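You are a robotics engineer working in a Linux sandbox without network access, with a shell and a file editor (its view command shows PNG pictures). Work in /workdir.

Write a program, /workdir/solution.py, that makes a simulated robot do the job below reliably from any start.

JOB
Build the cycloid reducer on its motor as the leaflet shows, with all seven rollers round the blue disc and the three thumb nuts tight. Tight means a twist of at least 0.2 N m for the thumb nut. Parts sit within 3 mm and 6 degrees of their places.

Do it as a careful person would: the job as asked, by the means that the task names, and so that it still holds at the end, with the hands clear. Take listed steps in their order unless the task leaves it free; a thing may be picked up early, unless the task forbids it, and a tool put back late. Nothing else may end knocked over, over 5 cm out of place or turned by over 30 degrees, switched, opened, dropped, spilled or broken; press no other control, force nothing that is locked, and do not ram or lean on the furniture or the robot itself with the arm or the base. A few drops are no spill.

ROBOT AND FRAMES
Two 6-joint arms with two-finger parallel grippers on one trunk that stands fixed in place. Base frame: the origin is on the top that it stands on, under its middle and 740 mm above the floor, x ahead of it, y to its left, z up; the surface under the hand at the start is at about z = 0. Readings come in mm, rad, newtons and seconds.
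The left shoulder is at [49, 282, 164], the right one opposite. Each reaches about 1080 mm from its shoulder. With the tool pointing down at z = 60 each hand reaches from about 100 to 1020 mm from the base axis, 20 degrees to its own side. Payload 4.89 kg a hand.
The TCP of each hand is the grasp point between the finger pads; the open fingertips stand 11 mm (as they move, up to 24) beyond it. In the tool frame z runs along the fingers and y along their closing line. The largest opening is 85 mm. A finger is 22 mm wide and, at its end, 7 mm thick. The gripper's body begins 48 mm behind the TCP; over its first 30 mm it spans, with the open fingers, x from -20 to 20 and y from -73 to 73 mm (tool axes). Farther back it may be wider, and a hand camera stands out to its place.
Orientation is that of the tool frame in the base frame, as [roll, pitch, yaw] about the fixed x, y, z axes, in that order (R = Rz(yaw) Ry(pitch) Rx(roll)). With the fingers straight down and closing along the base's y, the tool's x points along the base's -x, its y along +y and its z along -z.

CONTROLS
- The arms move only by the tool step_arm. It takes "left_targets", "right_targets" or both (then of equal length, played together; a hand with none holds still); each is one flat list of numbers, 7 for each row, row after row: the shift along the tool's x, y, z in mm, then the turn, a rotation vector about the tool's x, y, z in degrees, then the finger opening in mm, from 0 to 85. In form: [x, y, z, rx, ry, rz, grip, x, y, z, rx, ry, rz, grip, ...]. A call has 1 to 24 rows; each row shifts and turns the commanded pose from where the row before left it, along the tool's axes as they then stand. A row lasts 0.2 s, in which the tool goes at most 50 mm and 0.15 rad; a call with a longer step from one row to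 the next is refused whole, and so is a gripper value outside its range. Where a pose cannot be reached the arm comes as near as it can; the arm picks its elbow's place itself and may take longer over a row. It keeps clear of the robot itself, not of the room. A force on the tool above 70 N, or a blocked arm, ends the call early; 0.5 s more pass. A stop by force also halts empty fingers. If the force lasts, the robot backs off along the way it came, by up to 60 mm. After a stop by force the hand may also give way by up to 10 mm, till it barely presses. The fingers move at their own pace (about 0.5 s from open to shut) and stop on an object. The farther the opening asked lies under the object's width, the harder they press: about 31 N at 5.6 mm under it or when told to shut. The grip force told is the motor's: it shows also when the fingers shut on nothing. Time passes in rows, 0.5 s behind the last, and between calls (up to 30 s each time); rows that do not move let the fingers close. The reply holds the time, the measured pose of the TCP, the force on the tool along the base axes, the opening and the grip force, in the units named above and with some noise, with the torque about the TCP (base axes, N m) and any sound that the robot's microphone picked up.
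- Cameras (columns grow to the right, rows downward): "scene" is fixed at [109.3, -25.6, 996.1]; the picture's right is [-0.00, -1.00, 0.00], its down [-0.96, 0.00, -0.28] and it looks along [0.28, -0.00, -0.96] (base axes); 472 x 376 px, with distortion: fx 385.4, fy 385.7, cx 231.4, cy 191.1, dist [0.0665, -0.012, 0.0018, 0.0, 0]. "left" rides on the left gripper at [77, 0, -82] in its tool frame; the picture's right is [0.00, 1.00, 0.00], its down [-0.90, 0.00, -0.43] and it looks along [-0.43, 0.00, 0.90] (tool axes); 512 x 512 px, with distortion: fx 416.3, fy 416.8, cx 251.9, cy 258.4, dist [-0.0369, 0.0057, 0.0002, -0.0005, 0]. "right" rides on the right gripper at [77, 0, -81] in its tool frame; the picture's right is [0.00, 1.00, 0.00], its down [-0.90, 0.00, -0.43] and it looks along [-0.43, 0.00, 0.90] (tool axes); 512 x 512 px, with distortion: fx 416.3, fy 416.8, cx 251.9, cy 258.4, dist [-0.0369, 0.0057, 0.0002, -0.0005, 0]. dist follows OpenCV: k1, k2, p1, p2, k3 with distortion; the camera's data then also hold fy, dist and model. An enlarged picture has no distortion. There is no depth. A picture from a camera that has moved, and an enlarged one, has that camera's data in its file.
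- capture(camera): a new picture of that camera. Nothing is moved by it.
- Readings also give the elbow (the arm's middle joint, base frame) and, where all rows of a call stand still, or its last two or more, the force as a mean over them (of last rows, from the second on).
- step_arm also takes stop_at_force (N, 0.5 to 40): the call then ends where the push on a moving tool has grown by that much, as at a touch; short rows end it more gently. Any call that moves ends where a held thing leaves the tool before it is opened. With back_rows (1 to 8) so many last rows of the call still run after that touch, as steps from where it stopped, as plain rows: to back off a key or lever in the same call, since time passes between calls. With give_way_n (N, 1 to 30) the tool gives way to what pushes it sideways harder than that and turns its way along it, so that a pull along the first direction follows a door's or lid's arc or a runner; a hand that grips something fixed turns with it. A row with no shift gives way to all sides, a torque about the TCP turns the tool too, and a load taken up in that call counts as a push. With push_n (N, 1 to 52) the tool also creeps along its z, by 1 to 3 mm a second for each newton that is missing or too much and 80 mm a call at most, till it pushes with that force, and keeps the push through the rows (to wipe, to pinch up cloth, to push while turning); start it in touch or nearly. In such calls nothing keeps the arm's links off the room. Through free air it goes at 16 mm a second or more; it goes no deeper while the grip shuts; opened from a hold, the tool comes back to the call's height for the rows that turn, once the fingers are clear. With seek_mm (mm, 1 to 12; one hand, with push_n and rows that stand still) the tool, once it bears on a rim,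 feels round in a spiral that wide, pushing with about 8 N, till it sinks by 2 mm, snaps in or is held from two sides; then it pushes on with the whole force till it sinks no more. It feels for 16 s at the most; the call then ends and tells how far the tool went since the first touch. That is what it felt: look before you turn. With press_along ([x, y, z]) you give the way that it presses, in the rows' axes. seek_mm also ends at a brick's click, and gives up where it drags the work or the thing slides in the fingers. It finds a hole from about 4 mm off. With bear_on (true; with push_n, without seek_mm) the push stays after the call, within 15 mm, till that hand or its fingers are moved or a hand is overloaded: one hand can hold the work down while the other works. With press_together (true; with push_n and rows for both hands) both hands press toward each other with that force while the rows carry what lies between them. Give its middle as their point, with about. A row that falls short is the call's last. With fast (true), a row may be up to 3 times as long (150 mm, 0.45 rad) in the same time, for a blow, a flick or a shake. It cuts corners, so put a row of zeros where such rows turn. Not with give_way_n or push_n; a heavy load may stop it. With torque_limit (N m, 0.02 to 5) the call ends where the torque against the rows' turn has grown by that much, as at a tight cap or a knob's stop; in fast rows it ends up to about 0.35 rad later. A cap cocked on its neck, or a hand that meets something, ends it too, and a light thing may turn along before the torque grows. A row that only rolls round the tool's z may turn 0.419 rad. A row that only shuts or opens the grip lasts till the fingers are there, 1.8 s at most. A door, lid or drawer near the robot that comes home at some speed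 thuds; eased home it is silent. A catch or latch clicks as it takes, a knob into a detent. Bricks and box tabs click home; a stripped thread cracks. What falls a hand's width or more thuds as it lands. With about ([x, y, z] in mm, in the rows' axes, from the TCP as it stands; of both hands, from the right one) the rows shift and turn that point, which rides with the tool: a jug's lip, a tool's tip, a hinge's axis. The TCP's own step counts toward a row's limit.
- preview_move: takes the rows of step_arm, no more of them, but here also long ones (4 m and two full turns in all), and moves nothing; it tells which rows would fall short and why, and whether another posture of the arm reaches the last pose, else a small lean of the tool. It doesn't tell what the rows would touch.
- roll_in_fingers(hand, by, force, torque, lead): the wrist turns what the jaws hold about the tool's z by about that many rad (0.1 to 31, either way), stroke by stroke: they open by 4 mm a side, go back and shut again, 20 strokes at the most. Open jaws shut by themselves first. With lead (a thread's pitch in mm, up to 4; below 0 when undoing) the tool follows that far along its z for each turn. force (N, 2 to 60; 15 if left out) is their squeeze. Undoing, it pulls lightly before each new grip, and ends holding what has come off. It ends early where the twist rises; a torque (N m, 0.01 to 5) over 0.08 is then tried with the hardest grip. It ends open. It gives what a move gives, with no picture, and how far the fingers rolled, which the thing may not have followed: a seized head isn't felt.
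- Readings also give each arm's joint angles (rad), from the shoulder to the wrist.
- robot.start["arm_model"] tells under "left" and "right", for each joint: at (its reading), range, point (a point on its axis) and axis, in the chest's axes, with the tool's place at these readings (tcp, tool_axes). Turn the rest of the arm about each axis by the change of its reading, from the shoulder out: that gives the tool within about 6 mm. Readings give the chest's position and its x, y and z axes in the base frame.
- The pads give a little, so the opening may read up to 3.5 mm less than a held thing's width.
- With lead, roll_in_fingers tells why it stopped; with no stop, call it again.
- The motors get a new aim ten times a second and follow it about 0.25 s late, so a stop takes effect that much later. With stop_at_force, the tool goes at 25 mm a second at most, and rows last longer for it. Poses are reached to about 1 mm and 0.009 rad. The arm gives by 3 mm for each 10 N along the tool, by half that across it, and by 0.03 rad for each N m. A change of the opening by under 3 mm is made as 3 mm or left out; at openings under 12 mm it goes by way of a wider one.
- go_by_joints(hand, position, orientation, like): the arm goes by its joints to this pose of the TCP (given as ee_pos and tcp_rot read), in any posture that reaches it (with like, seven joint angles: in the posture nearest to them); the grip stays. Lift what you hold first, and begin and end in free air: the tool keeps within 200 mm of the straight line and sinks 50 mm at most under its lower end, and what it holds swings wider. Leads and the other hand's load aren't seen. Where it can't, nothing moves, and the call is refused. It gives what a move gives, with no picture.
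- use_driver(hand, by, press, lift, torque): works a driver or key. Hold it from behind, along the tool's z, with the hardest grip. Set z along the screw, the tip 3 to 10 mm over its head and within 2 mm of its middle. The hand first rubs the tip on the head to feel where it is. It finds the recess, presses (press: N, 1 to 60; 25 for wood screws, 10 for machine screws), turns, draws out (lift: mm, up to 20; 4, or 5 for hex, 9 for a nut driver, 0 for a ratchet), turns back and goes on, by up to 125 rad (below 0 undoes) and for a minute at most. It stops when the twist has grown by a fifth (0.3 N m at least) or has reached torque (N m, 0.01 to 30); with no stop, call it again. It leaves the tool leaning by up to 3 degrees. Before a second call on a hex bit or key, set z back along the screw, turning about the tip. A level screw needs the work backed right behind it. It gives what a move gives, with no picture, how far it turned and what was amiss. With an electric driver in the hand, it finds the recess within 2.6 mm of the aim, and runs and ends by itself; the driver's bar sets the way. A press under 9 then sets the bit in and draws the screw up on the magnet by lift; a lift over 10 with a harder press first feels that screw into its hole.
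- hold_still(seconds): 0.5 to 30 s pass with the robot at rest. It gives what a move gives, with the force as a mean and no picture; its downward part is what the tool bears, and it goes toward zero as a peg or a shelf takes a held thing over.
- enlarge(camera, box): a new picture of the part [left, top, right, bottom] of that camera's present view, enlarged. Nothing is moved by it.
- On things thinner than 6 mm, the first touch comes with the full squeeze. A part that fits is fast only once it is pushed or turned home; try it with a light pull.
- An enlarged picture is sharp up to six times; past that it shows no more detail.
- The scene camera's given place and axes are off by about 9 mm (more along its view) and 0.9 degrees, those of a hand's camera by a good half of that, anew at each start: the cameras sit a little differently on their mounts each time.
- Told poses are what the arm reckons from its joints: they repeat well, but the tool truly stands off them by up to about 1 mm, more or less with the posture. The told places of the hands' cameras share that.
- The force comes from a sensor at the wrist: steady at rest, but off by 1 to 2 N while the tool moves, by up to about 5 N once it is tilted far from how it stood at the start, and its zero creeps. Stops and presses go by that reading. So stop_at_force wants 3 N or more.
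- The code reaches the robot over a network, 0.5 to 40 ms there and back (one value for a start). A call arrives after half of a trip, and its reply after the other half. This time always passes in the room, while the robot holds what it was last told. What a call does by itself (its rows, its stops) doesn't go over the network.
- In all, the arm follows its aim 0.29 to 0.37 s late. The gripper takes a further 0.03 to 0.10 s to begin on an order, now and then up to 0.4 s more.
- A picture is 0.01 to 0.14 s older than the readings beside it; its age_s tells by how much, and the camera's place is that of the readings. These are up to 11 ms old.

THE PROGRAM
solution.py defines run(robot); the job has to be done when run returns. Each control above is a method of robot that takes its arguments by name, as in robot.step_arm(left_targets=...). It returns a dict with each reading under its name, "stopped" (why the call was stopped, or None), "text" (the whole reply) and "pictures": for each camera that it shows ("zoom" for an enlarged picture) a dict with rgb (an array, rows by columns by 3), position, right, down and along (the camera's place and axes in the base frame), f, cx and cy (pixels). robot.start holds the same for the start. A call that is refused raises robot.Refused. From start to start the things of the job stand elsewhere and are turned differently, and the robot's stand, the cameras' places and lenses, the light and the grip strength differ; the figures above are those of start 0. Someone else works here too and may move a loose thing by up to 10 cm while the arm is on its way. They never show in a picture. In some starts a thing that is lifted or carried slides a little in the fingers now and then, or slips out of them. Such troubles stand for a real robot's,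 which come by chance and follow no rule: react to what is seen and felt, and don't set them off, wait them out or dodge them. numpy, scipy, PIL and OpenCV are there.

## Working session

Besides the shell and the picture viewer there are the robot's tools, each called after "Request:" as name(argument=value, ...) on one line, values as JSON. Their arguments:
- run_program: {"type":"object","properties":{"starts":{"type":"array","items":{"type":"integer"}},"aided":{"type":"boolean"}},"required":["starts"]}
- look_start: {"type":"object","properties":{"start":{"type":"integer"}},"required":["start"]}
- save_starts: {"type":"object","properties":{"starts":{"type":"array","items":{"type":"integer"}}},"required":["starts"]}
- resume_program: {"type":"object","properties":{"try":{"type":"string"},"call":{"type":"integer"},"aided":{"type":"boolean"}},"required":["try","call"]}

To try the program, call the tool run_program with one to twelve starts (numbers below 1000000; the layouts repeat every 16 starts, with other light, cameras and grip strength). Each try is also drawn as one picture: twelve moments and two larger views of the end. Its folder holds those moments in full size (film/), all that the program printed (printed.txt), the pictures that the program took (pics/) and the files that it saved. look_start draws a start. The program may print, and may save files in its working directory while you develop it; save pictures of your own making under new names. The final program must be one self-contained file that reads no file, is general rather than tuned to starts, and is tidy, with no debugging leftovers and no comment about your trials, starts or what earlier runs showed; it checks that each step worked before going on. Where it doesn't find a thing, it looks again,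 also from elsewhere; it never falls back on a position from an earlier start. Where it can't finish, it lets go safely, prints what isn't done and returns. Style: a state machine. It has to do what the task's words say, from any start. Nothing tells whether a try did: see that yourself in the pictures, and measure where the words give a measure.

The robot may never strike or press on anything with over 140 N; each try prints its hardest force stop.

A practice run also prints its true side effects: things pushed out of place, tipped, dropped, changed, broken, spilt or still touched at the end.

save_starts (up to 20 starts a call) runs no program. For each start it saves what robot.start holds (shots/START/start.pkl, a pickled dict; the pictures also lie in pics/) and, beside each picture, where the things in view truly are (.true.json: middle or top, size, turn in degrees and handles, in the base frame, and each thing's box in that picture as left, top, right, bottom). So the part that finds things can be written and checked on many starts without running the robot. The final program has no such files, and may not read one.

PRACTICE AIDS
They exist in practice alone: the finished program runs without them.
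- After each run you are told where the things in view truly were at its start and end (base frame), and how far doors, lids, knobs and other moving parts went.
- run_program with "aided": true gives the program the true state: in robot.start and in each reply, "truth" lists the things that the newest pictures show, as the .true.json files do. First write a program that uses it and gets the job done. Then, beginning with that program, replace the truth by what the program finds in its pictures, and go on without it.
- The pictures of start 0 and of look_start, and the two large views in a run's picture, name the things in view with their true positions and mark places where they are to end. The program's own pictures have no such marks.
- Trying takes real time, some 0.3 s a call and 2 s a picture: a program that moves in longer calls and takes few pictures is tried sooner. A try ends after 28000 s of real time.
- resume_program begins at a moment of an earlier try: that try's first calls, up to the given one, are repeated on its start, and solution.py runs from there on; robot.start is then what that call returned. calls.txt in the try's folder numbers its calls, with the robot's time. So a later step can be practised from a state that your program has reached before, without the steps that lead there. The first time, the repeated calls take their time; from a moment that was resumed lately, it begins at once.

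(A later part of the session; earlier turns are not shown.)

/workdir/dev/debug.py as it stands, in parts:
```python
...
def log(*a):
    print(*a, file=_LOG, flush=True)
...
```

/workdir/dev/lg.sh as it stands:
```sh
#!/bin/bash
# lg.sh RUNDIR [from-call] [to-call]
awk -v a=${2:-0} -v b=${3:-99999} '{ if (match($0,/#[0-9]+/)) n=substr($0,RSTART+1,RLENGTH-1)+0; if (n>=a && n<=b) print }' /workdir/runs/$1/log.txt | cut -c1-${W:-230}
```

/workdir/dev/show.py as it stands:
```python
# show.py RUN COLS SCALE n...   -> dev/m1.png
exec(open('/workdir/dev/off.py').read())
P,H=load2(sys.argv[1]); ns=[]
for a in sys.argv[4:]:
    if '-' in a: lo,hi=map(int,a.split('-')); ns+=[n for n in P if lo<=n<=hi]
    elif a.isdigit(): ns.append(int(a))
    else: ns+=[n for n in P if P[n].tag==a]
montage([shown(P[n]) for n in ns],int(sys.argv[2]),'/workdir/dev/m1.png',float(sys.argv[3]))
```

```bash
cd /workdir; W=250 dev/lg.sh 020_start26 335 640 | grep -v preview | cut -c1-250 | head -330
```

```text
   #335 t386/658 l  stop=4 w12.0 F[ 0.2 -0.5  0.2] at [342. 248.  46.]  stopped in row 8 (left hand): touch
   #336 t388/659 l   w22.0 F[ 0.  -0.7 -0.4] at [342. 248.  46.]  
   #337 t390/661 l   w22.0 F[ 0.  -0.8 -0.7] at [342. 248.  91.]  
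REVIEW 9 roller 
   #339 t392/663 l   w85.2 F[ 0.2 -0.1 -0.8] at [269. -27. 156.]  
   pic 340 OUTLINE: moved [-0.1   0.24  0.  ] tilt [-0. -0.] yaw 0.1 support 0.82
CHOOSE 9 roller 
APPROACH 9 roller left [12, 21.5, 315, 0, np.int64(0), 0]
   #344 t396/668 l   w22.0 F[ 0.  -0.9 -0.2] at [336. 250.  76.]  
   pic 345 ROLLER: moved [-0.88 -0.9   0.  ] tilt [-0. -0.] yaw -0.0 support 0.91
PICK 9 roller 
   #346 t397/669 l   w22.0 F[-0.2 -0.2 -0.4] at [335. 249.  69.]  
   #347 t399/671 l  stop=8 w22.0 F[ 0.  -0.4  0. ] at [336. 249.  46.]  
   #348 t400/672 l   w12.0 F[ 0.3 -0.5 -0.4] at [336. 249.  46.]  
   pic 349 ROLLER: moved [-0.26 -0.17  0.  ] tilt [-0.03 -0.02] yaw -0.0 support 0.97
   #350 t402/674 l  stop=12 w12.0 F[ 0.1 -0.3 -1.2] at [336. 249.  53.]  
CARRY 9 roller 
   #352 t407/679 l   w12.0 F[ 0.1 -0.4 -0.3] rel [ 0.79  0.38 31.5 ] tilt [-0.02 -0.2 ] yaw -0.2  
ALIGN 9 roller 
   pic 353 ROLLER: moved [-1.5   1.77 -0.  ] tilt [-0.22 -0.97] yaw -0.0 support 1.00
  TROUBLE the roller has slid in the fingers
RECOVER 9 roller 
PUT_DOWN 9 roller 
   #355 t410/685 l   w12.0 F[ 0.2 -0.2 -0.9] at [ 411. -100.   61.]  
   #356 t412/687 l  stop=4 w12.0 F[ 0.5 -0.4 -0.1] at [ 411. -100.   49.]  stopped in row 7 (left hand): touch
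   #357 t413/688 l   w22.0 F[ 0.3 -0.4 -0.7] at [ 411. -100.   49.]  
   #358 t415/689 l   w22.0 F[ 0.  -0.3 -1. ] at [ 410. -100.   94.]  
REVIEW 9 roller 
   #360 t417/691 l   w85.2 F[ 0.3 -0.4 -0.6] at [269. -22. 156.]  
   pic 361 OUTLINE: moved [0.11 0.02 0.  ] tilt [-0.  0.] yaw -0.1 support 0.84
CHOOSE 9 roller 
APPROACH 9 roller left [12, 21.5, 315, 0, np.int64(0), 0]
   #365 t421/695 l   w21.6 F[ 0.  -0.5 -0.4] at [ 410. -100.   76.]  
   pic 366 ROLLER: moved [-0.44  0.63 -0.  ] tilt [-0. -0.] yaw 0.0 support 0.90
PICK 9 roller 
   #367 t422/697 l   w21.6 F[ 0.2 -0.1 -0.4] at [410. -99.  68.]  
   #368 t424/698 l  stop=8 w21.6 F[ 0.1 -0.5 -0.3] at [ 410. -100.   46.]  
   #369 t425/700 l   w12.0 F[ 0.2 -0.2 -0.2] at [ 410. -100.   46.]  
   pic 370 ROLLER: moved [-0.1 -0.2  0. ] tilt [-0.02 -0.01] yaw -0.0 support 0.94
   #371 t426/702 l  stop=12 w12.0 F[ 0.  -0.5 -1.5] at [ 410. -100.   53.]  
CARRY 9 roller 
   #373 t429/708 l   w12.0 F[ 0.1 -0.6 -0.6] rel [-0.61  0.02 32.6 ] tilt [ 0.14 -0.03] yaw -0.2  
ALIGN 9 roller 
   pic 374 ROLLER: moved [-0. -0.  0.] tilt [-0.4  -0.21] yaw -0.0 support 1.00
INSERT 9 roller 
   #375 t430/715 l   w12.0 F[-0.2 -0.4 -0.7] rel [-0.72  0.12 22.  ] tilt [ 0.14 -0.03] yaw -0.2  
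   #376 t432/722 l  stop=5 w12.0 F[-0.2 -0.7 -1.3] rel [ 0.02 -0.09  8.7 ] tilt [0.11 0.03] yaw -0.2  stopped in row 7 (left hand): touch
   #377 t434/735 l  stop=8 w12.0 F[-0.2 -0.7  0.4] rel [-0.2  0.3  0.1] tilt [0.11 0.03] yaw -0.2  stopped in row 6 (left hand): touch
RELEASE 9 roller 
   #378 t435/739 l   w18.0 F[-0.1 -0.4 -0.4] rel [-0.2  0.2 -0. ] tilt [0.11 0.03] yaw -0.2  
   #379 t437/741 l   w18.0 F[-0.1 -0.2 -1.1] at [276. -56. 129.]  
CHECK 9 roller 
   #381 t439/744 l   w85.2 F[ 0.  -0.9 -0.9] at [270. -20. 155.]  
   pic 382 OUTLINE: moved [-0.17 -0.14 -0.  ] tilt [ 0. -0.] yaw -0.0 support 0.83
   pic 383 ROLLER: moved [0.02 0.3  0.  ] tilt [-0.  0.] yaw 0.0 support 0.87
CHOOSE 10 output flange 
   #385 t443/750 l   w85.2 F[ 0.5 -0.7 -0.8] at [400. 250. 430.]  
   #386 t448/754 l   w85.2 F[ 0.5 -0.3 -0.9] at [134. 814. 430.]  
   #387 t449/755 l   w85.2 F[ 0.5 -0.4 -0.5] at [ 60. 820. 430.]  
   #388 t454/760 r   w24.4 F[ 0.  -0.1  0. ] at [ 406. -327.  429.]  
   #389 t455/763 r   w24.4 F[ 0.3 -0.1 -0.8] at [ 399. -249.  429.]  
APPROACH 10 output flange right [24.2, 22, 315, 0, np.int64(0), 0]
   #393 t459/767 r   w34.4 F[-0.1  0.1 -0.1] at [ 405. -210.   85.]  
   pic 394 FLANGE: moved [-0.29 -0.72  0.  ] tilt [-0.  0.] yaw 0.3 support 0.97
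PICK 10 output flange 
   #395 t460/770 r   w34.4 F[-0.4  0.5 -0.2] at [ 405. -211.   77.]  
   #396 t462/773 r  stop=8 w34.4 F[ 0.5  0.2 -0.3] at [ 405. -211.   45.]  
   #397 t464/775 r   w24.0 F[0.2 0.4 0.1] at [ 405. -211.   45.]  
   pic 398 FLANGE: moved [0.65 0.38 0.  ] tilt [-0.07  0.07] yaw -0.2 support 0.97
   #399 t465/779 r  stop=12 w24.0 F[ 0.2  0.6 -1.3] at [ 405. -211.   54.]  
CARRY 10 output flange 
   #401 t469/789 r   w24.0 F[ 0.   0.4 -0.8] rel [-0.2  -1.06 19.7 ] tilt [0.12 0.14] yaw 0.1  
ALIGN 10 output flange 
   pic 402 FLANGE: moved [-0.    0.01  0.  ] tilt [-0.42  0.53] yaw -0.0 support 0.96
INSERT 10 output flange 
   #403 t470/791 r   w24.0 F[-0.3  0.4 -0.9] rel [ 0.01 -1.15  9.8 ] tilt [0.12 0.14] yaw 0.1  
   #404 t472/795 r  stop=5 w24.0 F[-0.1  0.7 -0.6] rel [-0.55 -0.08  4.3 ] tilt [0.12 0.14] yaw 0.1  stopped in row 4 (right hand): touch
   #405 t473/801 r  stop=8 w24.0 F[0.5 0.7 0.2] rel [-0.53  0.19  0.11] tilt [ 0.36 -0.19] yaw 0.1  stopped in row 4 (right hand): touch
RELEASE 10 output flange 
   #406 t474/804 r   w30.0 F[-0.3  0.2 -0.2] rel [ 0.04 -0.87  0.1 ] tilt [-0.17 -0.23] yaw 0.1  
   #407 t476/808 r   w30.0 F[-0.3  0.5 -0.8] at [275. -25. 140.]  
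CHECK 10 output flange 
   #409 t478/812 r   w85.2 F[ 0.1  0.6 -0.9] at [271. -30. 166.]  
   pic 410 OUTLINE: moved [0.02 0.21 0.  ] tilt [ 0. -0.] yaw 0.0 support 0.74
   pic 411 FLANGE: moved [-0.27 -0.02  0.  ] tilt [ 0. -0.] yaw -0.0 support 0.99
CHOOSE 11 cover 
APPROACH 11 cover right [45, 8, 45, 0, np.int64(0), 0]
   #415 t482/824 r   w55.2 F[ 0.   0.5 -0.1] at [408. 145.  65.]  
   pic 416 COVER: moved [-0.79  0.01  0.  ] tilt [-0. -0.] yaw 0.2 support 0.93
PICK 11 cover 
   #417 t483/827 r   w55.2 F[0.4 0.3 0. ] at [407. 145.  58.]  
   #418 t485/829 r  stop=8 w55.2 F[-0.2  0.4  0. ] at [407. 145.  29.]  
   #419 t486/833 r   w45.6 F[ 0.4  0.5 -0.2] at [407. 145.  29.]  
   pic 420 COVER: moved [-0.46  0.54  0.  ] tilt [-0.12 -0.06] yaw -0.4 support 0.92
   #421 t488/838 r  stop=12 w45.6 F[-0.2  0.3 -1.2] at [407. 145.  37.]  
CARRY 11 cover 
   #423 t492/846 r   w45.6 F[ 0.3  0.8 -1. ] rel [ 0.74  0.28 33.69] tilt [-0.26  0.1 ] yaw 0.1  
ALIGN 11 cover 
   pic 424 COVER: moved [-0.14 -0.04  0.  ] tilt [-0.63 -0.08] yaw 0.2 support 0.91
INSERT 11 cover 
   #425 t493/850 r   w45.6 F[-0.2  0.4 -0.7] rel [ 0.8   0.59 24.49] tilt [-0.21  0.08] yaw 0.1  
   #426 t495/859 r  stop=5 w45.6 F[-0.7  1.4 -0.5] rel [0.41 0.14 0.89] tilt [-0.19  0.14] yaw 0.1  stopped in row 10 (right hand): touch
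RELEASE 11 cover 
   #427 t497/862 r   w50.8 F[-0.1  0.5  0.5] rel [0.41 0.14 0.99] tilt [-0.19  0.14] yaw 0.1  
   #428 t498/863 r   w50.8 F[ 0.2  0.3 -0.6] at [277. -25. 143.]  
CHECK 11 cover 
   #430 t500/865 r   w85.2 F[ 0.1  0.8 -0.7] at [275. -32. 166.]  
   pic 431 COVER: moved [0.03 0.43 0.  ] tilt [ 0. -0.] yaw -0.1 support 0.87
CHOOSE 12 output bearing 
APPROACH 12 output bearing right [37, 5, 75, 0, np.int64(0), 0]
   #435 t503/869 r   w47.2 F[0.  0.3 0.1] at [ 282. -140.   68.]  
   pic 436 OUTPUT_BEARING: moved [-0.    0.21  0.  ] tilt [-0. -0.] yaw -0.0 support 0.63
PICK 12 output bearing 
   #437 t504/871 r   w47.2 F[-0.1  0.3  0. ] at [ 282. -141.   60.]  
   #438 t506/873 r  stop=8 w47.2 F[ 0.   0.7 -0.2] at [ 283. -140.   28.]  
   #439 t507/875 r   w36.4 F[-0.2  0.7  0. ] at [ 282. -140.   28.]  
   pic 440 OUTPUT_BEARING: moved [ 0.06 -0.05  0.  ] tilt [-0.1  -0.19] yaw -0.0 support 0.60
  TROUBLE the fingers do not hold the output bearing well
RECOVER 12 output bearing 
   #441 t509/877 r   w46.8 F[-0.1  0.4 -0.2] at [ 282. -140.   28.]  
   #442 t512/880 r   w46.8 F[ 0.2  0.1 -0.5] at [ 282. -140.  139.]  
CHOOSE 12 output bearing 
SEARCH 12 output bearing 
   #444 t514/881 r   w85.2 F[0.1 0.  0. ] at [ 280. -150.  244.]  
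   found [('output bearing', 282, -140, 0)]
   #451 t516/888 r   w85.2 F[-0.2  0.7 -0.1] at [ 280. -149.  117.]  
   pic 452 OUTPUT_BEARING: moved [-0.45 -0.8   1.95] tilt [-0.05  0.13] yaw 0.0 support 0.99
   #454 t520/891 r   w85.2 F[-0.4  0.6 -0.2] at [ 291. -142.  117.]  
   pic 455 OUTPUT_BEARING: moved [ 0.69 -0.28  1.64] tilt [-0.29  0.34] yaw 0.0 support 0.80
   triangulated [452, 455] at [ 282.06 -140.18    0.  ] lean 1.7 yaw 0.0 support 0.75
CHOOSE 12 output bearing 
APPROACH 12 output bearing right [37, 5, 315, 0, np.int64(0), 0]
   #459 t526/897 r   w47.2 F[ 0.2  0.4 -0.6] at [ 284. -141.  132.]  
   #460 t528/898 r   w47.2 F[-0.3  0.1  0. ] at [ 282. -140.   68.]  
   pic 461 OUTPUT_BEARING: moved [ 0.6  -0.38  0.  ] tilt [-0.  0.] yaw 0.0 support 0.65
PICK 12 output bearing 
   #462 t529/900 r   w47.2 F[-0.1  0.4  0. ] at [ 282. -140.   60.]  
   #463 t532/901 r  stop=8 w47.2 F[-0.3  0.2 -0.2] at [ 283. -140.   28.]  
   #464 t533/903 r   w36.9 F[-0.1  0.4 -0.2] at [ 283. -140.   28.]  
   pic 465 OUTPUT_BEARING: moved [0.57 0.6  0.  ] tilt [-0.16  0.14] yaw 0.0 support 0.90
   #466 t534/906 r  stop=12 w36.9 F[ 0.   0.3 -1. ] at [ 283. -141.   36.]  
CARRY 12 output bearing 
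   #468 t538/909 r   w36.9 F[ 0.2  0.3 -0.6] rel [-0.13  0.4  28.1 ] tilt [-0.09 -0.05] yaw -0.2  
ALIGN 12 output bearing 
   pic 469 OUTPUT_BEARING: moved [0.01 0.03 0.  ] tilt [-0.39  0.67] yaw 0.0 support 0.82
INSERT 12 output bearing 
   #470 t540/912 r   w36.9 F[-0.5  0.5 -0.6] rel [-0.41 -0.11 18.  ] tilt [-0.09 -0.05] yaw -0.2  
   #471 t541/917 r  stop=5 w36.9 F[-0.1  0.9  0.7] rel [-0.21 -0.01  5.9 ] tilt [-0.09 -0.05] yaw -0.2  stopped in row 7 (right hand): touch
RELEASE 12 output bearing 
   #472 t542/920 r   w42.8 F[0.  0.5 0.1] rel [-0.21 -0.01  5.8 ] tilt [-0.09 -0.05] yaw -0.2  
   #473 t544/921 r   w42.8 F[-0.1  0.4 -0.8] at [277. -23. 153.]  
CHECK 12 output bearing 
   #475 t546/922 r   w85.2 F[ 0.3  0.7 -0.5] at [271. -30. 166.]  
   pic 476 COVER: moved [-0.13 -0.34  0.  ] tilt [ 0. -0.] yaw 0.2 support 0.77
   pic 477 OUTPUT_BEARING: moved [-0.22  0.45  0.  ] tilt [ 0. -0.] yaw 0.0 support 0.51
   #479 t547/925 r   w85.2 F[ 0.1  0.3 -0.4] at [270. -29. 202.]  
   pic 480 OUTPUT_BEARING: moved [ 0.77 -0.13  2.2 ] tilt [ 0.1  -0.15] yaw 0.0 support 0.94
   #482 t551/928 r   w85.2 F[-0.3  0.5 -0.3] at [283. -29. 202.]  
   pic 483 OUTPUT_BEARING: moved [1.2  0.96 2.24] tilt [0.05 0.07] yaw -0.0 support 0.93
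   triangulated [480, 483] at [277.26 -23.32  84.63] lean 2.0 yaw -92.7 support 0.68
   pic 484 STUD: moved [ 0.37  0.94 -0.  ] tilt [-0.  0.] yaw -0.0 support 0.72
CHOOSE 13 thumb nut 
APPROACH 13 thumb nut right [26, 5, 0, 0, np.int64(0), 0]
   #488 t557/935 r   w36.0 F[-0.2  0.4 -0.3] at [ 348. -124.   69.]  
   pic 489 NUT: moved [0.38 0.38 0.  ] tilt [-0. -0.] yaw 0.0 support 0.80
PICK 13 thumb nut 
   #490 t558/936 r   w36.0 F[0.2 0.7 0. ] at [ 349. -124.   61.]  
   #491 t560/938 r  stop=8 w36.0 F[0.2 0.4 0.2] at [ 350. -124.   28.]  
   #492 t562/941 r   w25.6 F[0.4 0.2 0.2] at [ 350. -124.   29.]  
   pic 493 NUT: moved [ 0.19 -0.01  0.  ] tilt [-0.07 -0.01] yaw -0.0 support 0.87
   #494 t563/943 r  stop=12 w25.6 F[ 0.1  0.2 -1.3] at [ 350. -124.   37.]  
CARRY 13 thumb nut 
   #496 t566/948 r   w25.6 F[ 0.   0.5 -0.8] rel [-0.24 -0.42 20.59] tilt [-0.11 -0.04] yaw -0.2  
ALIGN 13 thumb nut 
   pic 497 NUT: moved [0.01 0.01 0.  ] tilt [-0.61 -0.22] yaw -0.0 support 0.92
INSERT 13 thumb nut 
   #498 t567/950 r   w25.6 F[-0.3  0.4 -0.5] rel [-0.04 -0.31 10.59] tilt [-0.11 -0.04] yaw -0.2  
   #499 t568/956 r  stop=5 w25.6 F[ 0.4  0.7 -0.5] rel [-0.23 -0.1   6.69] tilt [-0.16 -0.09] yaw -0.2  stopped in row 4 (right hand): touch
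TIGHTEN 13 thumb nut 
   #500 t630/1161 r roll_in_fingers hand=right by=31 forc=15 torq=0.3 lead=1.0 w38.4 F[ 0.   0.6 -0.5] at [337. -26. 118.]  fingers rolled: 18.326 | strokes: 7
   #501 t635/1165 r   w38.4 F[ 0.   0.8 -0.3] at [338. -26. 115.]  
   #502 t698/1500 r roll_in_fingers hand=right by=31 forc=15 torq=0.3 lead=1.0 w38.4 F[-0.1  0.3 -0.2] at [338. -27. 111.]  fingers rolled: 18.5 | strokes: 7
   #503 t702/1508 r   w38.4 F[ 0.1  0.9 -0.3] at [337. -27. 114.]  
   #504 t739/1657 r roll_in_fingers hand=right by=31 forc=15 torq=0.3 lead=1.0 w38.8 F[-0.2  0.4 -0.7] at [338. -27. 113.]  fingers rolled: 5.794 | strokes: 5 | stopped: the twist at the wrist rose to the torque asked for
RELEASE 13 thumb nut 
   #505 t740/1659 r   w38.8 F[-0.2  0.5 -0.6] at [338. -27. 113.]  
   #506 t742/1660 r   w38.8 F[ 0.   0.7 -0.5] at [338. -27. 148.]  
CHECK 13 thumb nut 
   #508 t744/1662 r   w85.2 F[ 0.3  0.6 -0.4] at [274. -32. 166.]  
   pic 509 COVER: moved [0.77 0.53 0.  ] tilt [ 0. -0.] yaw -0.5 support 0.87
   pic 510 NUT: moved [-1.03 -0.26  0.  ] tilt [ 0. -0.] yaw -0.0 support 0.95
   pic 511 STUD: moved [-1.5  -0.03  0.  ] tilt [ 0. -0.] yaw -0.0 support 0.59
CHOOSE 14 thumb nut 
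APPROACH 14 thumb nut right [26, 5, 60, 0, np.int64(0), 0]
   #515 t747/1668 r   w36.4 F[0.3 0.8 0.3] at [415. -16.  68.]  
   pic 516 NUT: moved [ 0.05 -0.05  0.  ] tilt [-0. -0.] yaw -0.0 support 0.97
PICK 14 thumb nut 
   #517 t748/1669 r   w36.4 F[-0.1  0.6  0.2] at [415. -15.  61.]  
   #518 t751/1672 r  stop=8 w36.4 F[0.  0.8 0.3] at [415. -15.  28.]  
   #519 t752/1674 r   w25.2 F[ 0.3  0.2 -0.6] at [415. -15.  28.]  
   pic 520 NUT: moved [-0.2   0.16  0.  ] tilt [-0.04 -0.06] yaw -0.0 support 0.98
   #521 t753/1677 r  stop=12 w25.2 F[-0.2  0.4 -0.8] at [415. -15.  37.]  
CARRY 14 thumb nut 
   #523 t757/1682 r   w25.2 F[ 0.2  0.5 -0.3] rel [ 0.87 -0.   21.09] tilt [-0.24  0.13] yaw 0.2  
ALIGN 14 thumb nut 
   pic 524 NUT: moved [-0.  0.  0.] tilt [-0.37 -0.43] yaw -0.0 support 0.96
INSERT 14 thumb nut 
   #525 t758/1684 r   w25.2 F[-0.2  0.3 -0.2] rel [ 0.89 -0.2  11.39] tilt [-0.24  0.13] yaw 0.2  
   #526 t759/1690 r  stop=5 w25.2 F[0.  0.2 0.6] rel [-0.18 -0.32  6.89] tilt [0.11 0.06] yaw 0.2  stopped in row 3 (right hand): touch
TIGHTEN 14 thumb nut 
   #527 t822/1880 r roll_in_fingers hand=right by=31 forc=15 torq=0.3 lead=1.0 w38.4 F[ 0.2  0.7 -0.4] at [250.  29. 116.]  fingers rolled: 18.5 | strokes: 7
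   #528 t827/1884 r   w38.4 F[ 0.1  0.6 -0.2] at [250.  29. 116.]  
   #529 t889/2067 r roll_in_fingers hand=right by=31 forc=15 torq=0.3 lead=1.0 w38.8 F[ 0.   0.6 -0.4] at [250.  29. 113.]  fingers rolled: 18.5 | strokes: 7
   #530 t894/2072 r   w38.8 F[ 0.   0.7 -0.1] at [251.  29. 112.]  
   #531 t931/2180 r roll_in_fingers hand=right by=31 forc=15 torq=0.3 lead=1.0 w38.8 F[-0.4  0.4  0.1] at [250.  30. 111.]  fingers rolled: 3.526 | strokes: 5 | stopped: the twist at the wrist rose to the torque asked for
RELEASE 14 thumb nut 
   #532 t932/2181 r   w38.8 F[-0.6  0.3 -0.2] at [250.  30. 111.]  
   #533 t934/2182 r   w38.8 F[-0.1  0.4 -1. ] at [249.  30. 146.]  
CHECK 14 thumb nut 
   #535 t936/2184 r   w85.2 F[-0.3  0.7 -0.5] at [281. -32. 166.]  
   pic 536 COVER: moved [-0.24 -0.94  0.  ] tilt [0. 0.] yaw 0.4 support 0.69
   pic 537 NUT: moved [-1.31 -0.29  0.  ] tilt [0. 0.] yaw 0.0 support 0.88
   #539 t937/2187 r   w85.2 F[ 0.2  0.2 -0.5] at [252.  22. 204.]  
   pic 540 NUT: moved [0.14 0.67 1.77] tilt [ 0.19 -0.06] yaw 0.0 support 0.95
   #542 t941/2191 r   w85.2 F[-0.3  0.5 -0.1] at [257.  33. 204.]  
   pic 543 NUT: moved [-1.26  3.85  7.6 ] tilt [4.38 1.8 ] yaw -0.1 support 0.72
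   triangulated [540, 543] at [249.07  30.05  84.72] lean 1.9 yaw -92.8 support 0.85
   pic 544 STUD: moved [ 0.64  0.66 -0.  ] tilt [ 0. -0.] yaw -0.0 support 0.50
CHOOSE 15 thumb nut 
APPROACH 15 thumb nut right [26, 5, 60, 45, np.int64(7), 12.5]
   #550 t947/2200 r   w36.0 F[ 0.4 -0.4  0.1] at [ 134. -233.  137.]  
   #551 t949/2202 r   w36.0 F[ 0.8 -1.1  0.8] at [ 110. -286.   67.]  
   pic 552 NUT: moved [-0.66  1.71  0.  ] tilt [0. 0.] yaw -0.0 support 0.89
PICK 15 thumb nut 
   #553 t950/2203 r   w36.0 F[ 0.2 -1.1  0.9] at [ 109. -285.   58.]  
   #554 t952/2205 r  stop=8 w36.0 F[ 0.8 -1.1  1. ] at [ 109. -285.   27.]  
   #555 t954/2206 r   w26.0 F[ 0.8 -0.9  1.4] at [ 109. -285.   27.]  
   pic 556 NUT: moved [-0.14 -0.15  0.  ] tilt [0.   0.01] yaw -0.0 support 0.95
   #557 t955/2209 r  stop=12 w26.0 F[ 1.  -1.3  0.1] at [ 109. -285.   34.]  
PUT_DOWN 15 thumb nut 
   #559 t957/2212 r   w17.2 F[ 0.  -1.   0.7] at [ 230. -229.   76.]  stopped in row 9 (right hand): the held thing left the tool
  TROUBLE stopped in row 9 (right hand): the held thing left the tool; the commanded pose is now the measured one
RECOVER 15 thumb nut 
   #560 t958/2213 r   w36.0 F[ 0.1 -1.   0.9] at [ 230. -229.   76.]  
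   #561 t961/2215 r   w36.0 F[ 0.6 -1.1  0.9] at [ 231. -229.  140.]  
CHOOSE 15 thumb nut 
SEARCH 15 thumb nut 
   #563 t963/2216 r   w84.8 F[ 0.5  0.2 -0.2] at [ 222. -232.  244.]  
   found [('thumb nut', 151, -183, 0)]
   #570 t966/2222 r   w84.8 F[ 0.4  0.9 -0.2] at [ 143. -186.  120.]  
   pic 571 NUT: moved [-0.3   2.4  -2.86] tilt [0.51 0.22] yaw -0.0 support 0.69
   #573 t969/2227 r   w84.8 F[-0.4  0.4 -0.3] at [ 155. -190.  120.]  
   pic 574 NUT: moved [ 0.72  1.92 -2.94] tilt [-0.26  0.24] yaw 0.0 support 0.75
   triangulated [571, 574] at [ 151.99 -179.64   -4.63] lean 1.3 yaw -0.0 support 0.72
CHOOSE 15 thumb nut 
   #582 t974/2234 r   w36.9 F[-0.3  0.2 -0.7] at [ 401. -249.  430.]  
   #583 t979/2238 r   w36.9 F[ 0.2  0.5 -0.2] at [ 134. -813.  431.]  
   #584 t980/2239 r   w36.9 F[ 0.2  0.4 -0.6] at [  61. -820.  431.]  
   #585 t985/2243 l   w85.2 F[ 0.   0.2 -0.7] at [406. 326. 427.] OFF[ 1.8 -2.   3.2][-0.4  0.2  0.2] 
   #586 t986/2244 l   w85.2 F[ 0.1  0.1 -0.4] at [400. 250. 431.]  
APPROACH 15 thumb nut left [26, 5, 285, 0, np.int64(0), 0]
   #589 t991/2248 l   w36.0 F[ 0.   0.  -0.1] at [ 153. -181.   65.]  
   pic 590 NUT: moved [ 0.16 -0.01  0.  ] tilt [-0.  0.] yaw -0.0 support 0.69
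PICK 15 thumb nut 
   #591 t992/2250 l   w36.0 F[ 0.2 -0.1 -0.3] at [ 152. -181.   57.]  
   #592 t994/2252 l  stop=8 w36.0 F[ 0.  -0.2 -0.1] at [ 152. -182.   25.]  
   #593 t996/2254 l   w25.6 F[ 0.2 -0.1 -0.2] at [ 152. -182.   25.]  
   pic 594 NUT: moved [-0.16 -0.12  0.  ] tilt [-0.01  0.07] yaw 0.0 support 0.80
   #595 t997/2257 l  stop=12 w25.6 F[ 0.   0.2 -1.5] at [ 152. -181.   33.]  
PUT_DOWN 15 thumb nut 
   #597 t1000/2260 l   w25.6 F[ 0.1  0.1 -0.7] at [ 236. -201.   45.]  
   #598 t1002/2263 l  stop=4 w25.6 F[ 0.3  0.  -0.6] at [ 236. -202.   27.]  
   #599 t1003/2264 l   w36.0 F[ 0.5 -0.1 -0.3] at [ 236. -202.   27.]  
   #600 t1005/2266 l   w36.0 F[ 0.1 -0.2 -1.3] at [ 236. -202.   71.]  
REVIEW 15 thumb nut 
   #602 t1008/2268 l   w85.2 F[ 0.4 -0.8 -0.6] at [269. -18. 156.]  
   pic 603 COVER: moved [ 0.45 -0.06  0.  ] tilt [-0. -0.] yaw -0.1 support 0.83
   pic 604 STUD: moved [-0.16  0.32 -0.  ] tilt [0. 0.] yaw -0.0 support 0.58
CHOOSE 15 thumb nut 
APPROACH 15 thumb nut left [26, 5, 300, 0, np.int64(0), 0]
   #608 t1011/2274 l   w36.4 F[ 0.3 -0.1 -0.2] at [ 235. -200.   70.]  
   pic 609 NUT: moved [-1.41  2.12  0.  ] tilt [-0.  0.] yaw -0.0 support 0.66
PICK 15 thumb nut 
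   #610 t1012/2275 l   w36.4 F[ 0.6 -0.3 -0.4] at [ 234. -198.   61.]  
   #611 t1014/2277 l  stop=8 w36.4 F[ 0.1 -0.2 -0.4] at [ 234. -199.   28.]  
   #612 t1016/2278 l   w25.6 F[ 0.1 -0.3 -0.1] at [ 234. -199.   29.]  
   pic 613 NUT: moved [-0.45  0.98 -0.  ] tilt [ 0.02 -0.03] yaw 0.0 support 0.71
   #614 t1017/2281 l  stop=12 w25.6 F[ 0.4  0.2 -1.6] at [ 234. -199.   37.]  
CARRY 15 thumb nut 
   #616 t1020/2284 l   w25.6 F[-0.1 -0.2 -0.8] rel [-0.11 -0.61 20.58] tilt [-0.22 -0.05] yaw -0.1  
ALIGN 15 thumb nut 
   pic 617 NUT: moved [-0.06 -0.05 -0.  ] tilt [ 0.3  -0.38] yaw 0.0 support 0.76
INSERT 15 thumb nut 
   #618 t1022/2286 l   w25.6 F[ 0.2 -0.2 -0.6] rel [-0.03 -0.2  10.38] tilt [-0.22 -0.05] yaw -0.1  
   #619 t1023/2289 l  stop=5 w25.6 F[ 0.1 -0.2 -0.7] rel [ 0.18 -0.39  8.38] tilt [-0.22 -0.05] yaw -0.1  stopped in row 3 (left hand): touch
   #620 t1024/2294 l  stop=8 w25.2 F[ 0.3 -0.2  0.4] rel [0.82 1.07 5.59] tilt [ 0.14 -0.09] yaw -0.1  stopped in row 4 (left hand): touch
TIGHTEN 15 thumb nut 
   #621 t1044/2343 l roll_in_fingers hand=left by=31 forc=15 torq=0.3 lead=1.0 w14.0 F[ 0.2  0.  -0.7] at [246. -76. 118.]  fingers rolled: 2.793 | strokes: 2 | stopped: the grip shut on nothing
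   #622 t1046/2348 l   w14.8 F[ 0.9  0.6 -0.7] at [244. -75. 119.]  
   #623 t1106/2470 l roll_in_fingers hand=left by=31 forc=15 torq=0.3 lead=1.0 w23.6 F[ 0.5  0.1 -0.9] at [244. -74. 119.]  fingers rolled: 18.5 | strokes: 7
   #624 t1111/2482 l   w24.0 F[ 1.4 -0.8  2.1] at [245. -76. 117.]  
   #625 t1171/2643 l roll_in_fingers hand=left by=31 forc=15 torq=0.3 lead=1.0 w22.0 F[ 0.5  0.  -0.7] at [244. -74. 118.]  fingers rolled: 18.5 | strokes: 7
   #626 t1177/2668 l   w22.8 F[0.7 0.1 8.3] at [245. -76. 117.] OFF[-0.5  0.3 -4.3][ 0.2  0.  -0.4] 
   #627 t1180/2682 l   w24.0 F[ 0.6  0.8 17.4] at [245. -76. 117.] OFF[-0.9  0.2 -4.1][-0.4  0.2  0.2] 
   #628 t1240/2813 l roll_in_fingers hand=left by=31 forc=15 torq=0.3 lead=1.0 w23.6 F[ 0.2  0.  -0.7] at [245. -75. 118.]  fingers rolled: 18.5 | strokes: 7
   #629 t1245/2829 l   w25.6 F[ 0.3  0.1 -0.6] at [244. -75. 111.]  
   #630 t1307/2967 l roll_in_fingers hand=left by=31 forc=15 torq=0.3 lead=1.0 w38.4 F[ 0.1  0.  -0.5] at [244. -74. 110.]  fingers rolled: 18.5 | strokes: 7
   #631 t1312/2972 l   w38.4 F[-0.1  0.1 -0.5] at [245. -75. 112.]  
   #632 t1374/3133 l roll_in_fingers hand=left by=31 forc=15 torq=0.3 lead=1.0 w38.4 F[-0.2  0.4 -0.7] at [244. -74. 112.]  fingers rolled: 18.5 | strokes: 7
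   #633 t1379/3138 l   w38.4 F[ 0.1  0.4 -0.6] at [245. -76. 112.]  
   #634 t1441/3277 l roll_in_fingers hand=left by=31 forc=15 torq=0.3 lead=1.0 w38.4 F[-0.1  0.3 -0.8] at [244. -74. 112.]  fingers rolled: 18.5 | strokes: 7
   #635 t1446/3281 l   w38.4 F[ 0.  -0.2 -0.9] at [245. -76. 114.]  
  TROUBLE the nut does not get tight
RECOVER 15 thumb nut 
   #636 t1447/3282 l   w38.4 F[ 0.1 -0.2 -1. ] at [245. -76. 114.]  
   #637 t1449/3284 l   w38.4 F[-0.2  0.2 -1.3] at [245. -76. 140.]  
FINISH 15 thumb nut 
   #638 t1450/3285 l   w38.4 F[ 0.1 -0.1 -1.1] at [245. -76. 315.]  
```

View /workdir/runs/020_start26/film.png

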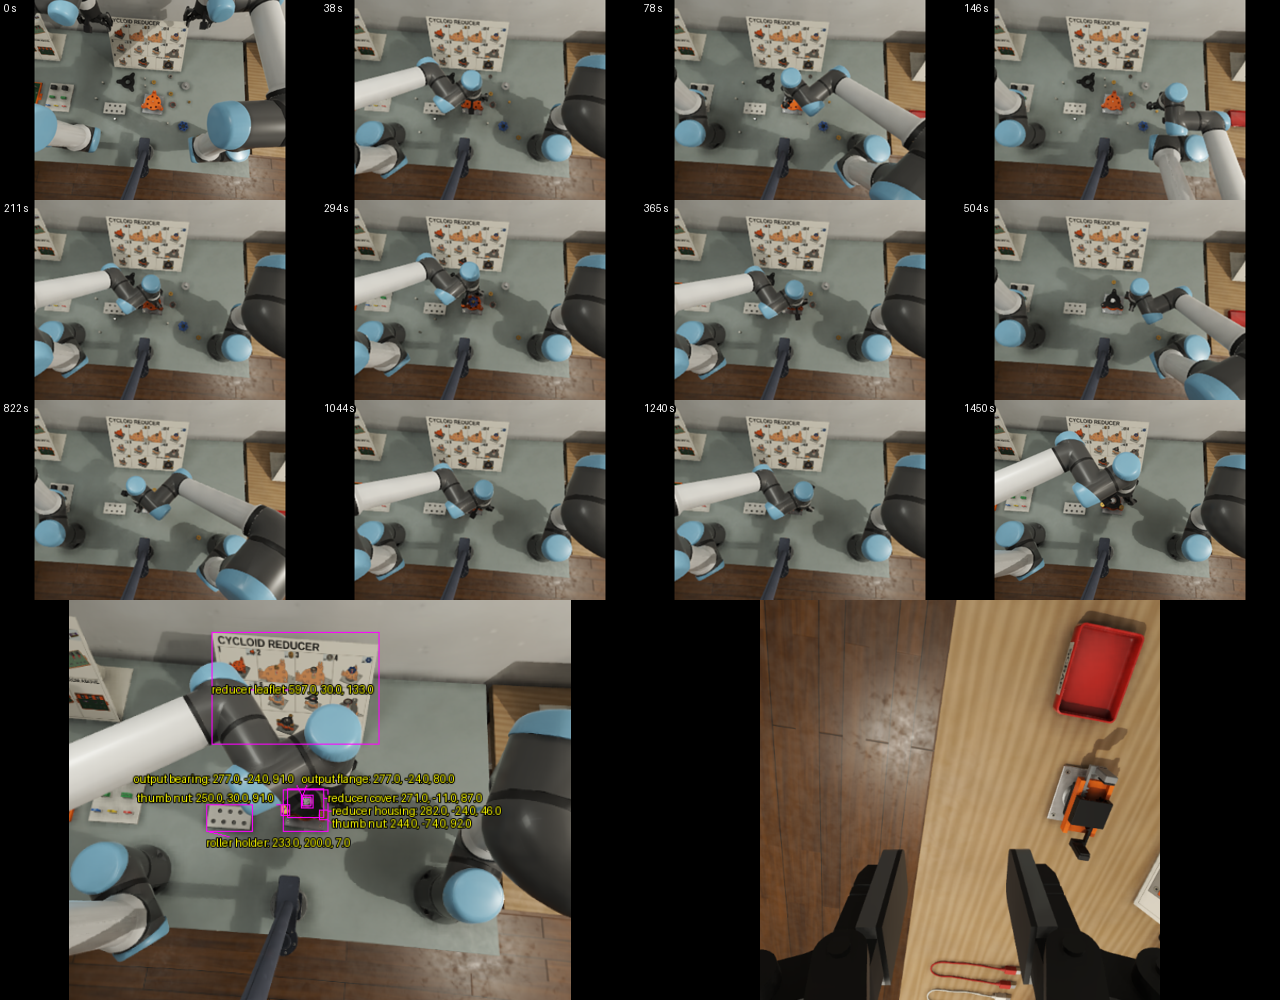

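```bash
cd /workdir; python3 dev/show.py 020_start26 4 0.5 552 556 571 574 590 594 609 613 617 604 544 511 484 436 440 477; cat runs/020_start26/printed.txt | tail; ls runs/020_start26 runs/020_start26/film; tail -22 runs/020_start26/calls.txt | cut -c1-200
```

```text
#97/0 approach: the eccentric cam is not where it was
#353/9 align: the roller has slid in the fingers
#440/12 pick: the fingers do not hold the output bearing well
#559/15 put_down: stopped in row 9 (right hand): the held thing left the tool; the commanded pose is now the measured one
#635/15 tighten: the nut does not get tight
Not done: thumb nut
runs/020_start26:
calls.txt
film
film.png
log.txt
pics
pics.pkl
printed.txt
solution.py

runs/020_start26/film:
00_0s.png
01_38s.png
02_78s.png
03_146s.png
04_211s.png
05_294s.png
06_365s.png
07_504s.png
08_822s.png
09_1044s.png
10_1240s.png
11_1450s.png
617 1020.5 s enlarge
618 1021.6 s step_arm
619 1022.7 s step_arm
620 1024.1 s step_arm
621 1044.5 s roll_in_fingers
622 1045.8 s step_arm
623 1106.0 s roll_in_fingers
624 1111.0 s step_arm
625 1171.4 s roll_in_fingers
626 1177.0 s step_arm
627 1179.6 s step_arm
628 1240.0 s roll_in_fingers
629 1245.0 s step_arm
630 1306.7 s roll_in_fingers
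631 1311.7 s step_arm
632 1373.8 s roll_in_fingers
633 1378.8 s step_arm
634 1441.0 s roll_in_fingers
635 1446.0 s step_arm
636 1447.2 s step_arm
637 1448.6 s step_arm
638 1450.5 s step_arm
```

View /workdir/dev/m1.png

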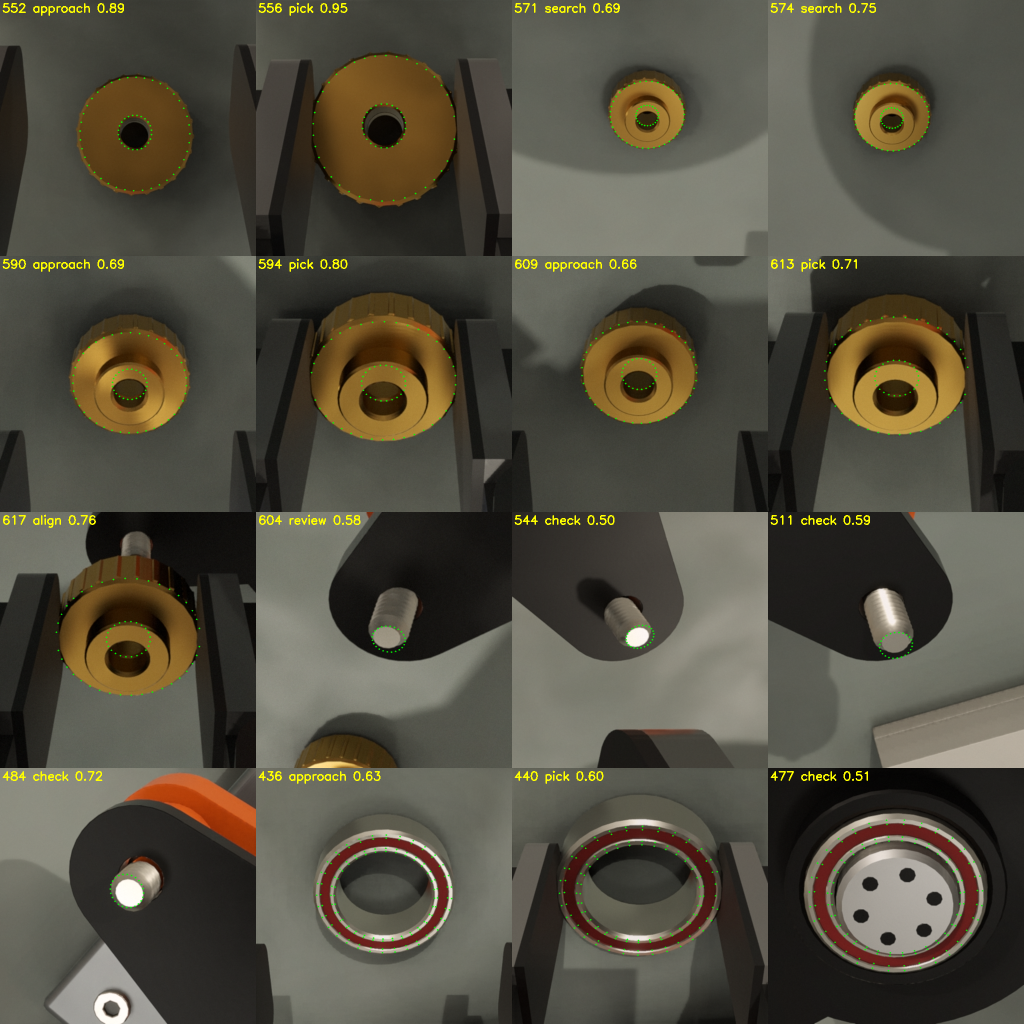

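```bash
cd /workdir; cat > dev/sup.py <<'E'
import sys,re,glob,collections,numpy as np
D=collections.defaultdict(list)
for f in sorted(sum([glob.glob('runs/%s*/log.txt'%a) for a in sys.argv[1:]],[])):
    st=''
    for l in open(f):
        if l[0].isupper(): st=l.split()[0]
        m=re.match(r'\s+pic (\d+) (\w+):.*support ([\d.]+)',l)
        if m: D[m[2],st].append((float(m[3]),f.split('/')[1].replace('_start','/')+':'+m[1]))
for k in sorted(D):
    v=sorted(D[k]); print(k,len(v),'med %.2f'%np.median([a for a,_ in v]),' '.join('%.2f@%s'%a for a in v[:4] if a[0]<.72))
E
python3 dev/sup.py 020
```

```text
('CAM', 'ALIGN') 12 med 1.00 
('CAM', 'APPROACH') 13 med 1.00 0.00@020/26:97
('CAM', 'CHECK') 12 med 0.90 
('CAM', 'PICK') 12 med 1.00 
('CAM', 'SEARCH') 2 med 0.98 
('CAM_BEARING', 'ALIGN') 13 med 0.93 
('CAM_BEARING', 'APPROACH') 20 med 0.88 
('CAM_BEARING', 'CHECK') 14 med 0.91 0.53@020/4:209
('CAM_BEARING', 'PICK') 20 med 0.94 0.34@020/16:146 0.69@020/18:123
('CAM_BEARING', 'SEARCH') 6 med 0.95 
('COVER', 'ALIGN') 12 med 0.93 0.71@020/31:389
('COVER', 'APPROACH') 13 med 0.95 
('COVER', 'CHECK') 61 med 0.88 0.61@020/22:476 0.65@020/18:400 0.65@020/18:466 0.65@020/18:493
('COVER', 'PICK') 13 med 0.92 
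('COVER', 'REVIEW') 3 med 0.83 
('COVER', 'SEARCH') 2 med 0.94 
('DISC', 'ALIGN') 12 med 1.00 
('DISC', 'APPROACH') 12 med 1.00 
('DISC', 'CHECK') 12 med 0.95 
('DISC', 'PICK') 12 med 1.00 
('FLANGE', 'ALIGN') 12 med 0.96 
('FLANGE', 'APPROACH') 12 med 0.98 
('FLANGE', 'CHECK') 12 med 0.98 
('FLANGE', 'PICK') 12 med 0.98 
('LYING_ROLLER', 'APPROACH') 5 med 0.75 0.71@020/27:341
('LYING_ROLLER', 'PICK') 5 med 0.62 0.40@020/4:384 0.51@020/30:318 0.62@020/30:409 0.63@020/30:344
('LYING_ROLLER', 'SEARCH') 10 med 0.93 
('NUT', 'ALIGN') 36 med 0.96 
('NUT', 'APPROACH') 42 med 0.94 0.00@020/27:480 0.66@020/26:609 0.69@020/26:590
('NUT', 'CHECK') 41 med 0.94 0.71@020/18:440
('NUT', 'PICK') 41 med 0.97 0.71@020/26:613
('NUT', 'SEARCH') 8 med 0.90 0.69@020/26:571
('OUTLINE', 'CHECK') 132 med 0.86 
('OUTLINE', 'REVIEW') 18 med 0.84 
('OUTPUT_BEARING', 'ALIGN') 12 med 0.92 
('OUTPUT_BEARING', 'APPROACH') 15 med 0.90 0.63@020/26:436 0.65@020/26:461
('OUTPUT_BEARING', 'CHECK') 18 med 0.85 0.51@020/26:477 0.57@020/4:530 0.60@020/18:401 0.68@020/30:580
('OUTPUT_BEARING', 'PICK') 15 med 0.90 0.60@020/26:440
('OUTPUT_BEARING', 'SEARCH') 4 med 0.95 
('ROLLER', 'ALIGN') 88 med 0.96 
('ROLLER', 'APPROACH') 97 med 0.91 
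('ROLLER', 'CHECK') 84 med 0.88 
('ROLLER', 'PICK') 97 med 0.95 
('ROLLER', 'SEARCH') 4 med 0.49 0.46@020/30:274 0.49@020/30:282 0.50@020/30:271 0.50@020/30:278
('SHAFT', 'SURVEY') 24 med 1.00 
('STUD', 'CHECK') 36 med 0.72 0.50@020/26:544 0.56@020/17:378 0.57@020/16:470 0.57@020/17:405
('STUD', 'REVIEW') 2 med 0.65 0.58@020/26:604
```

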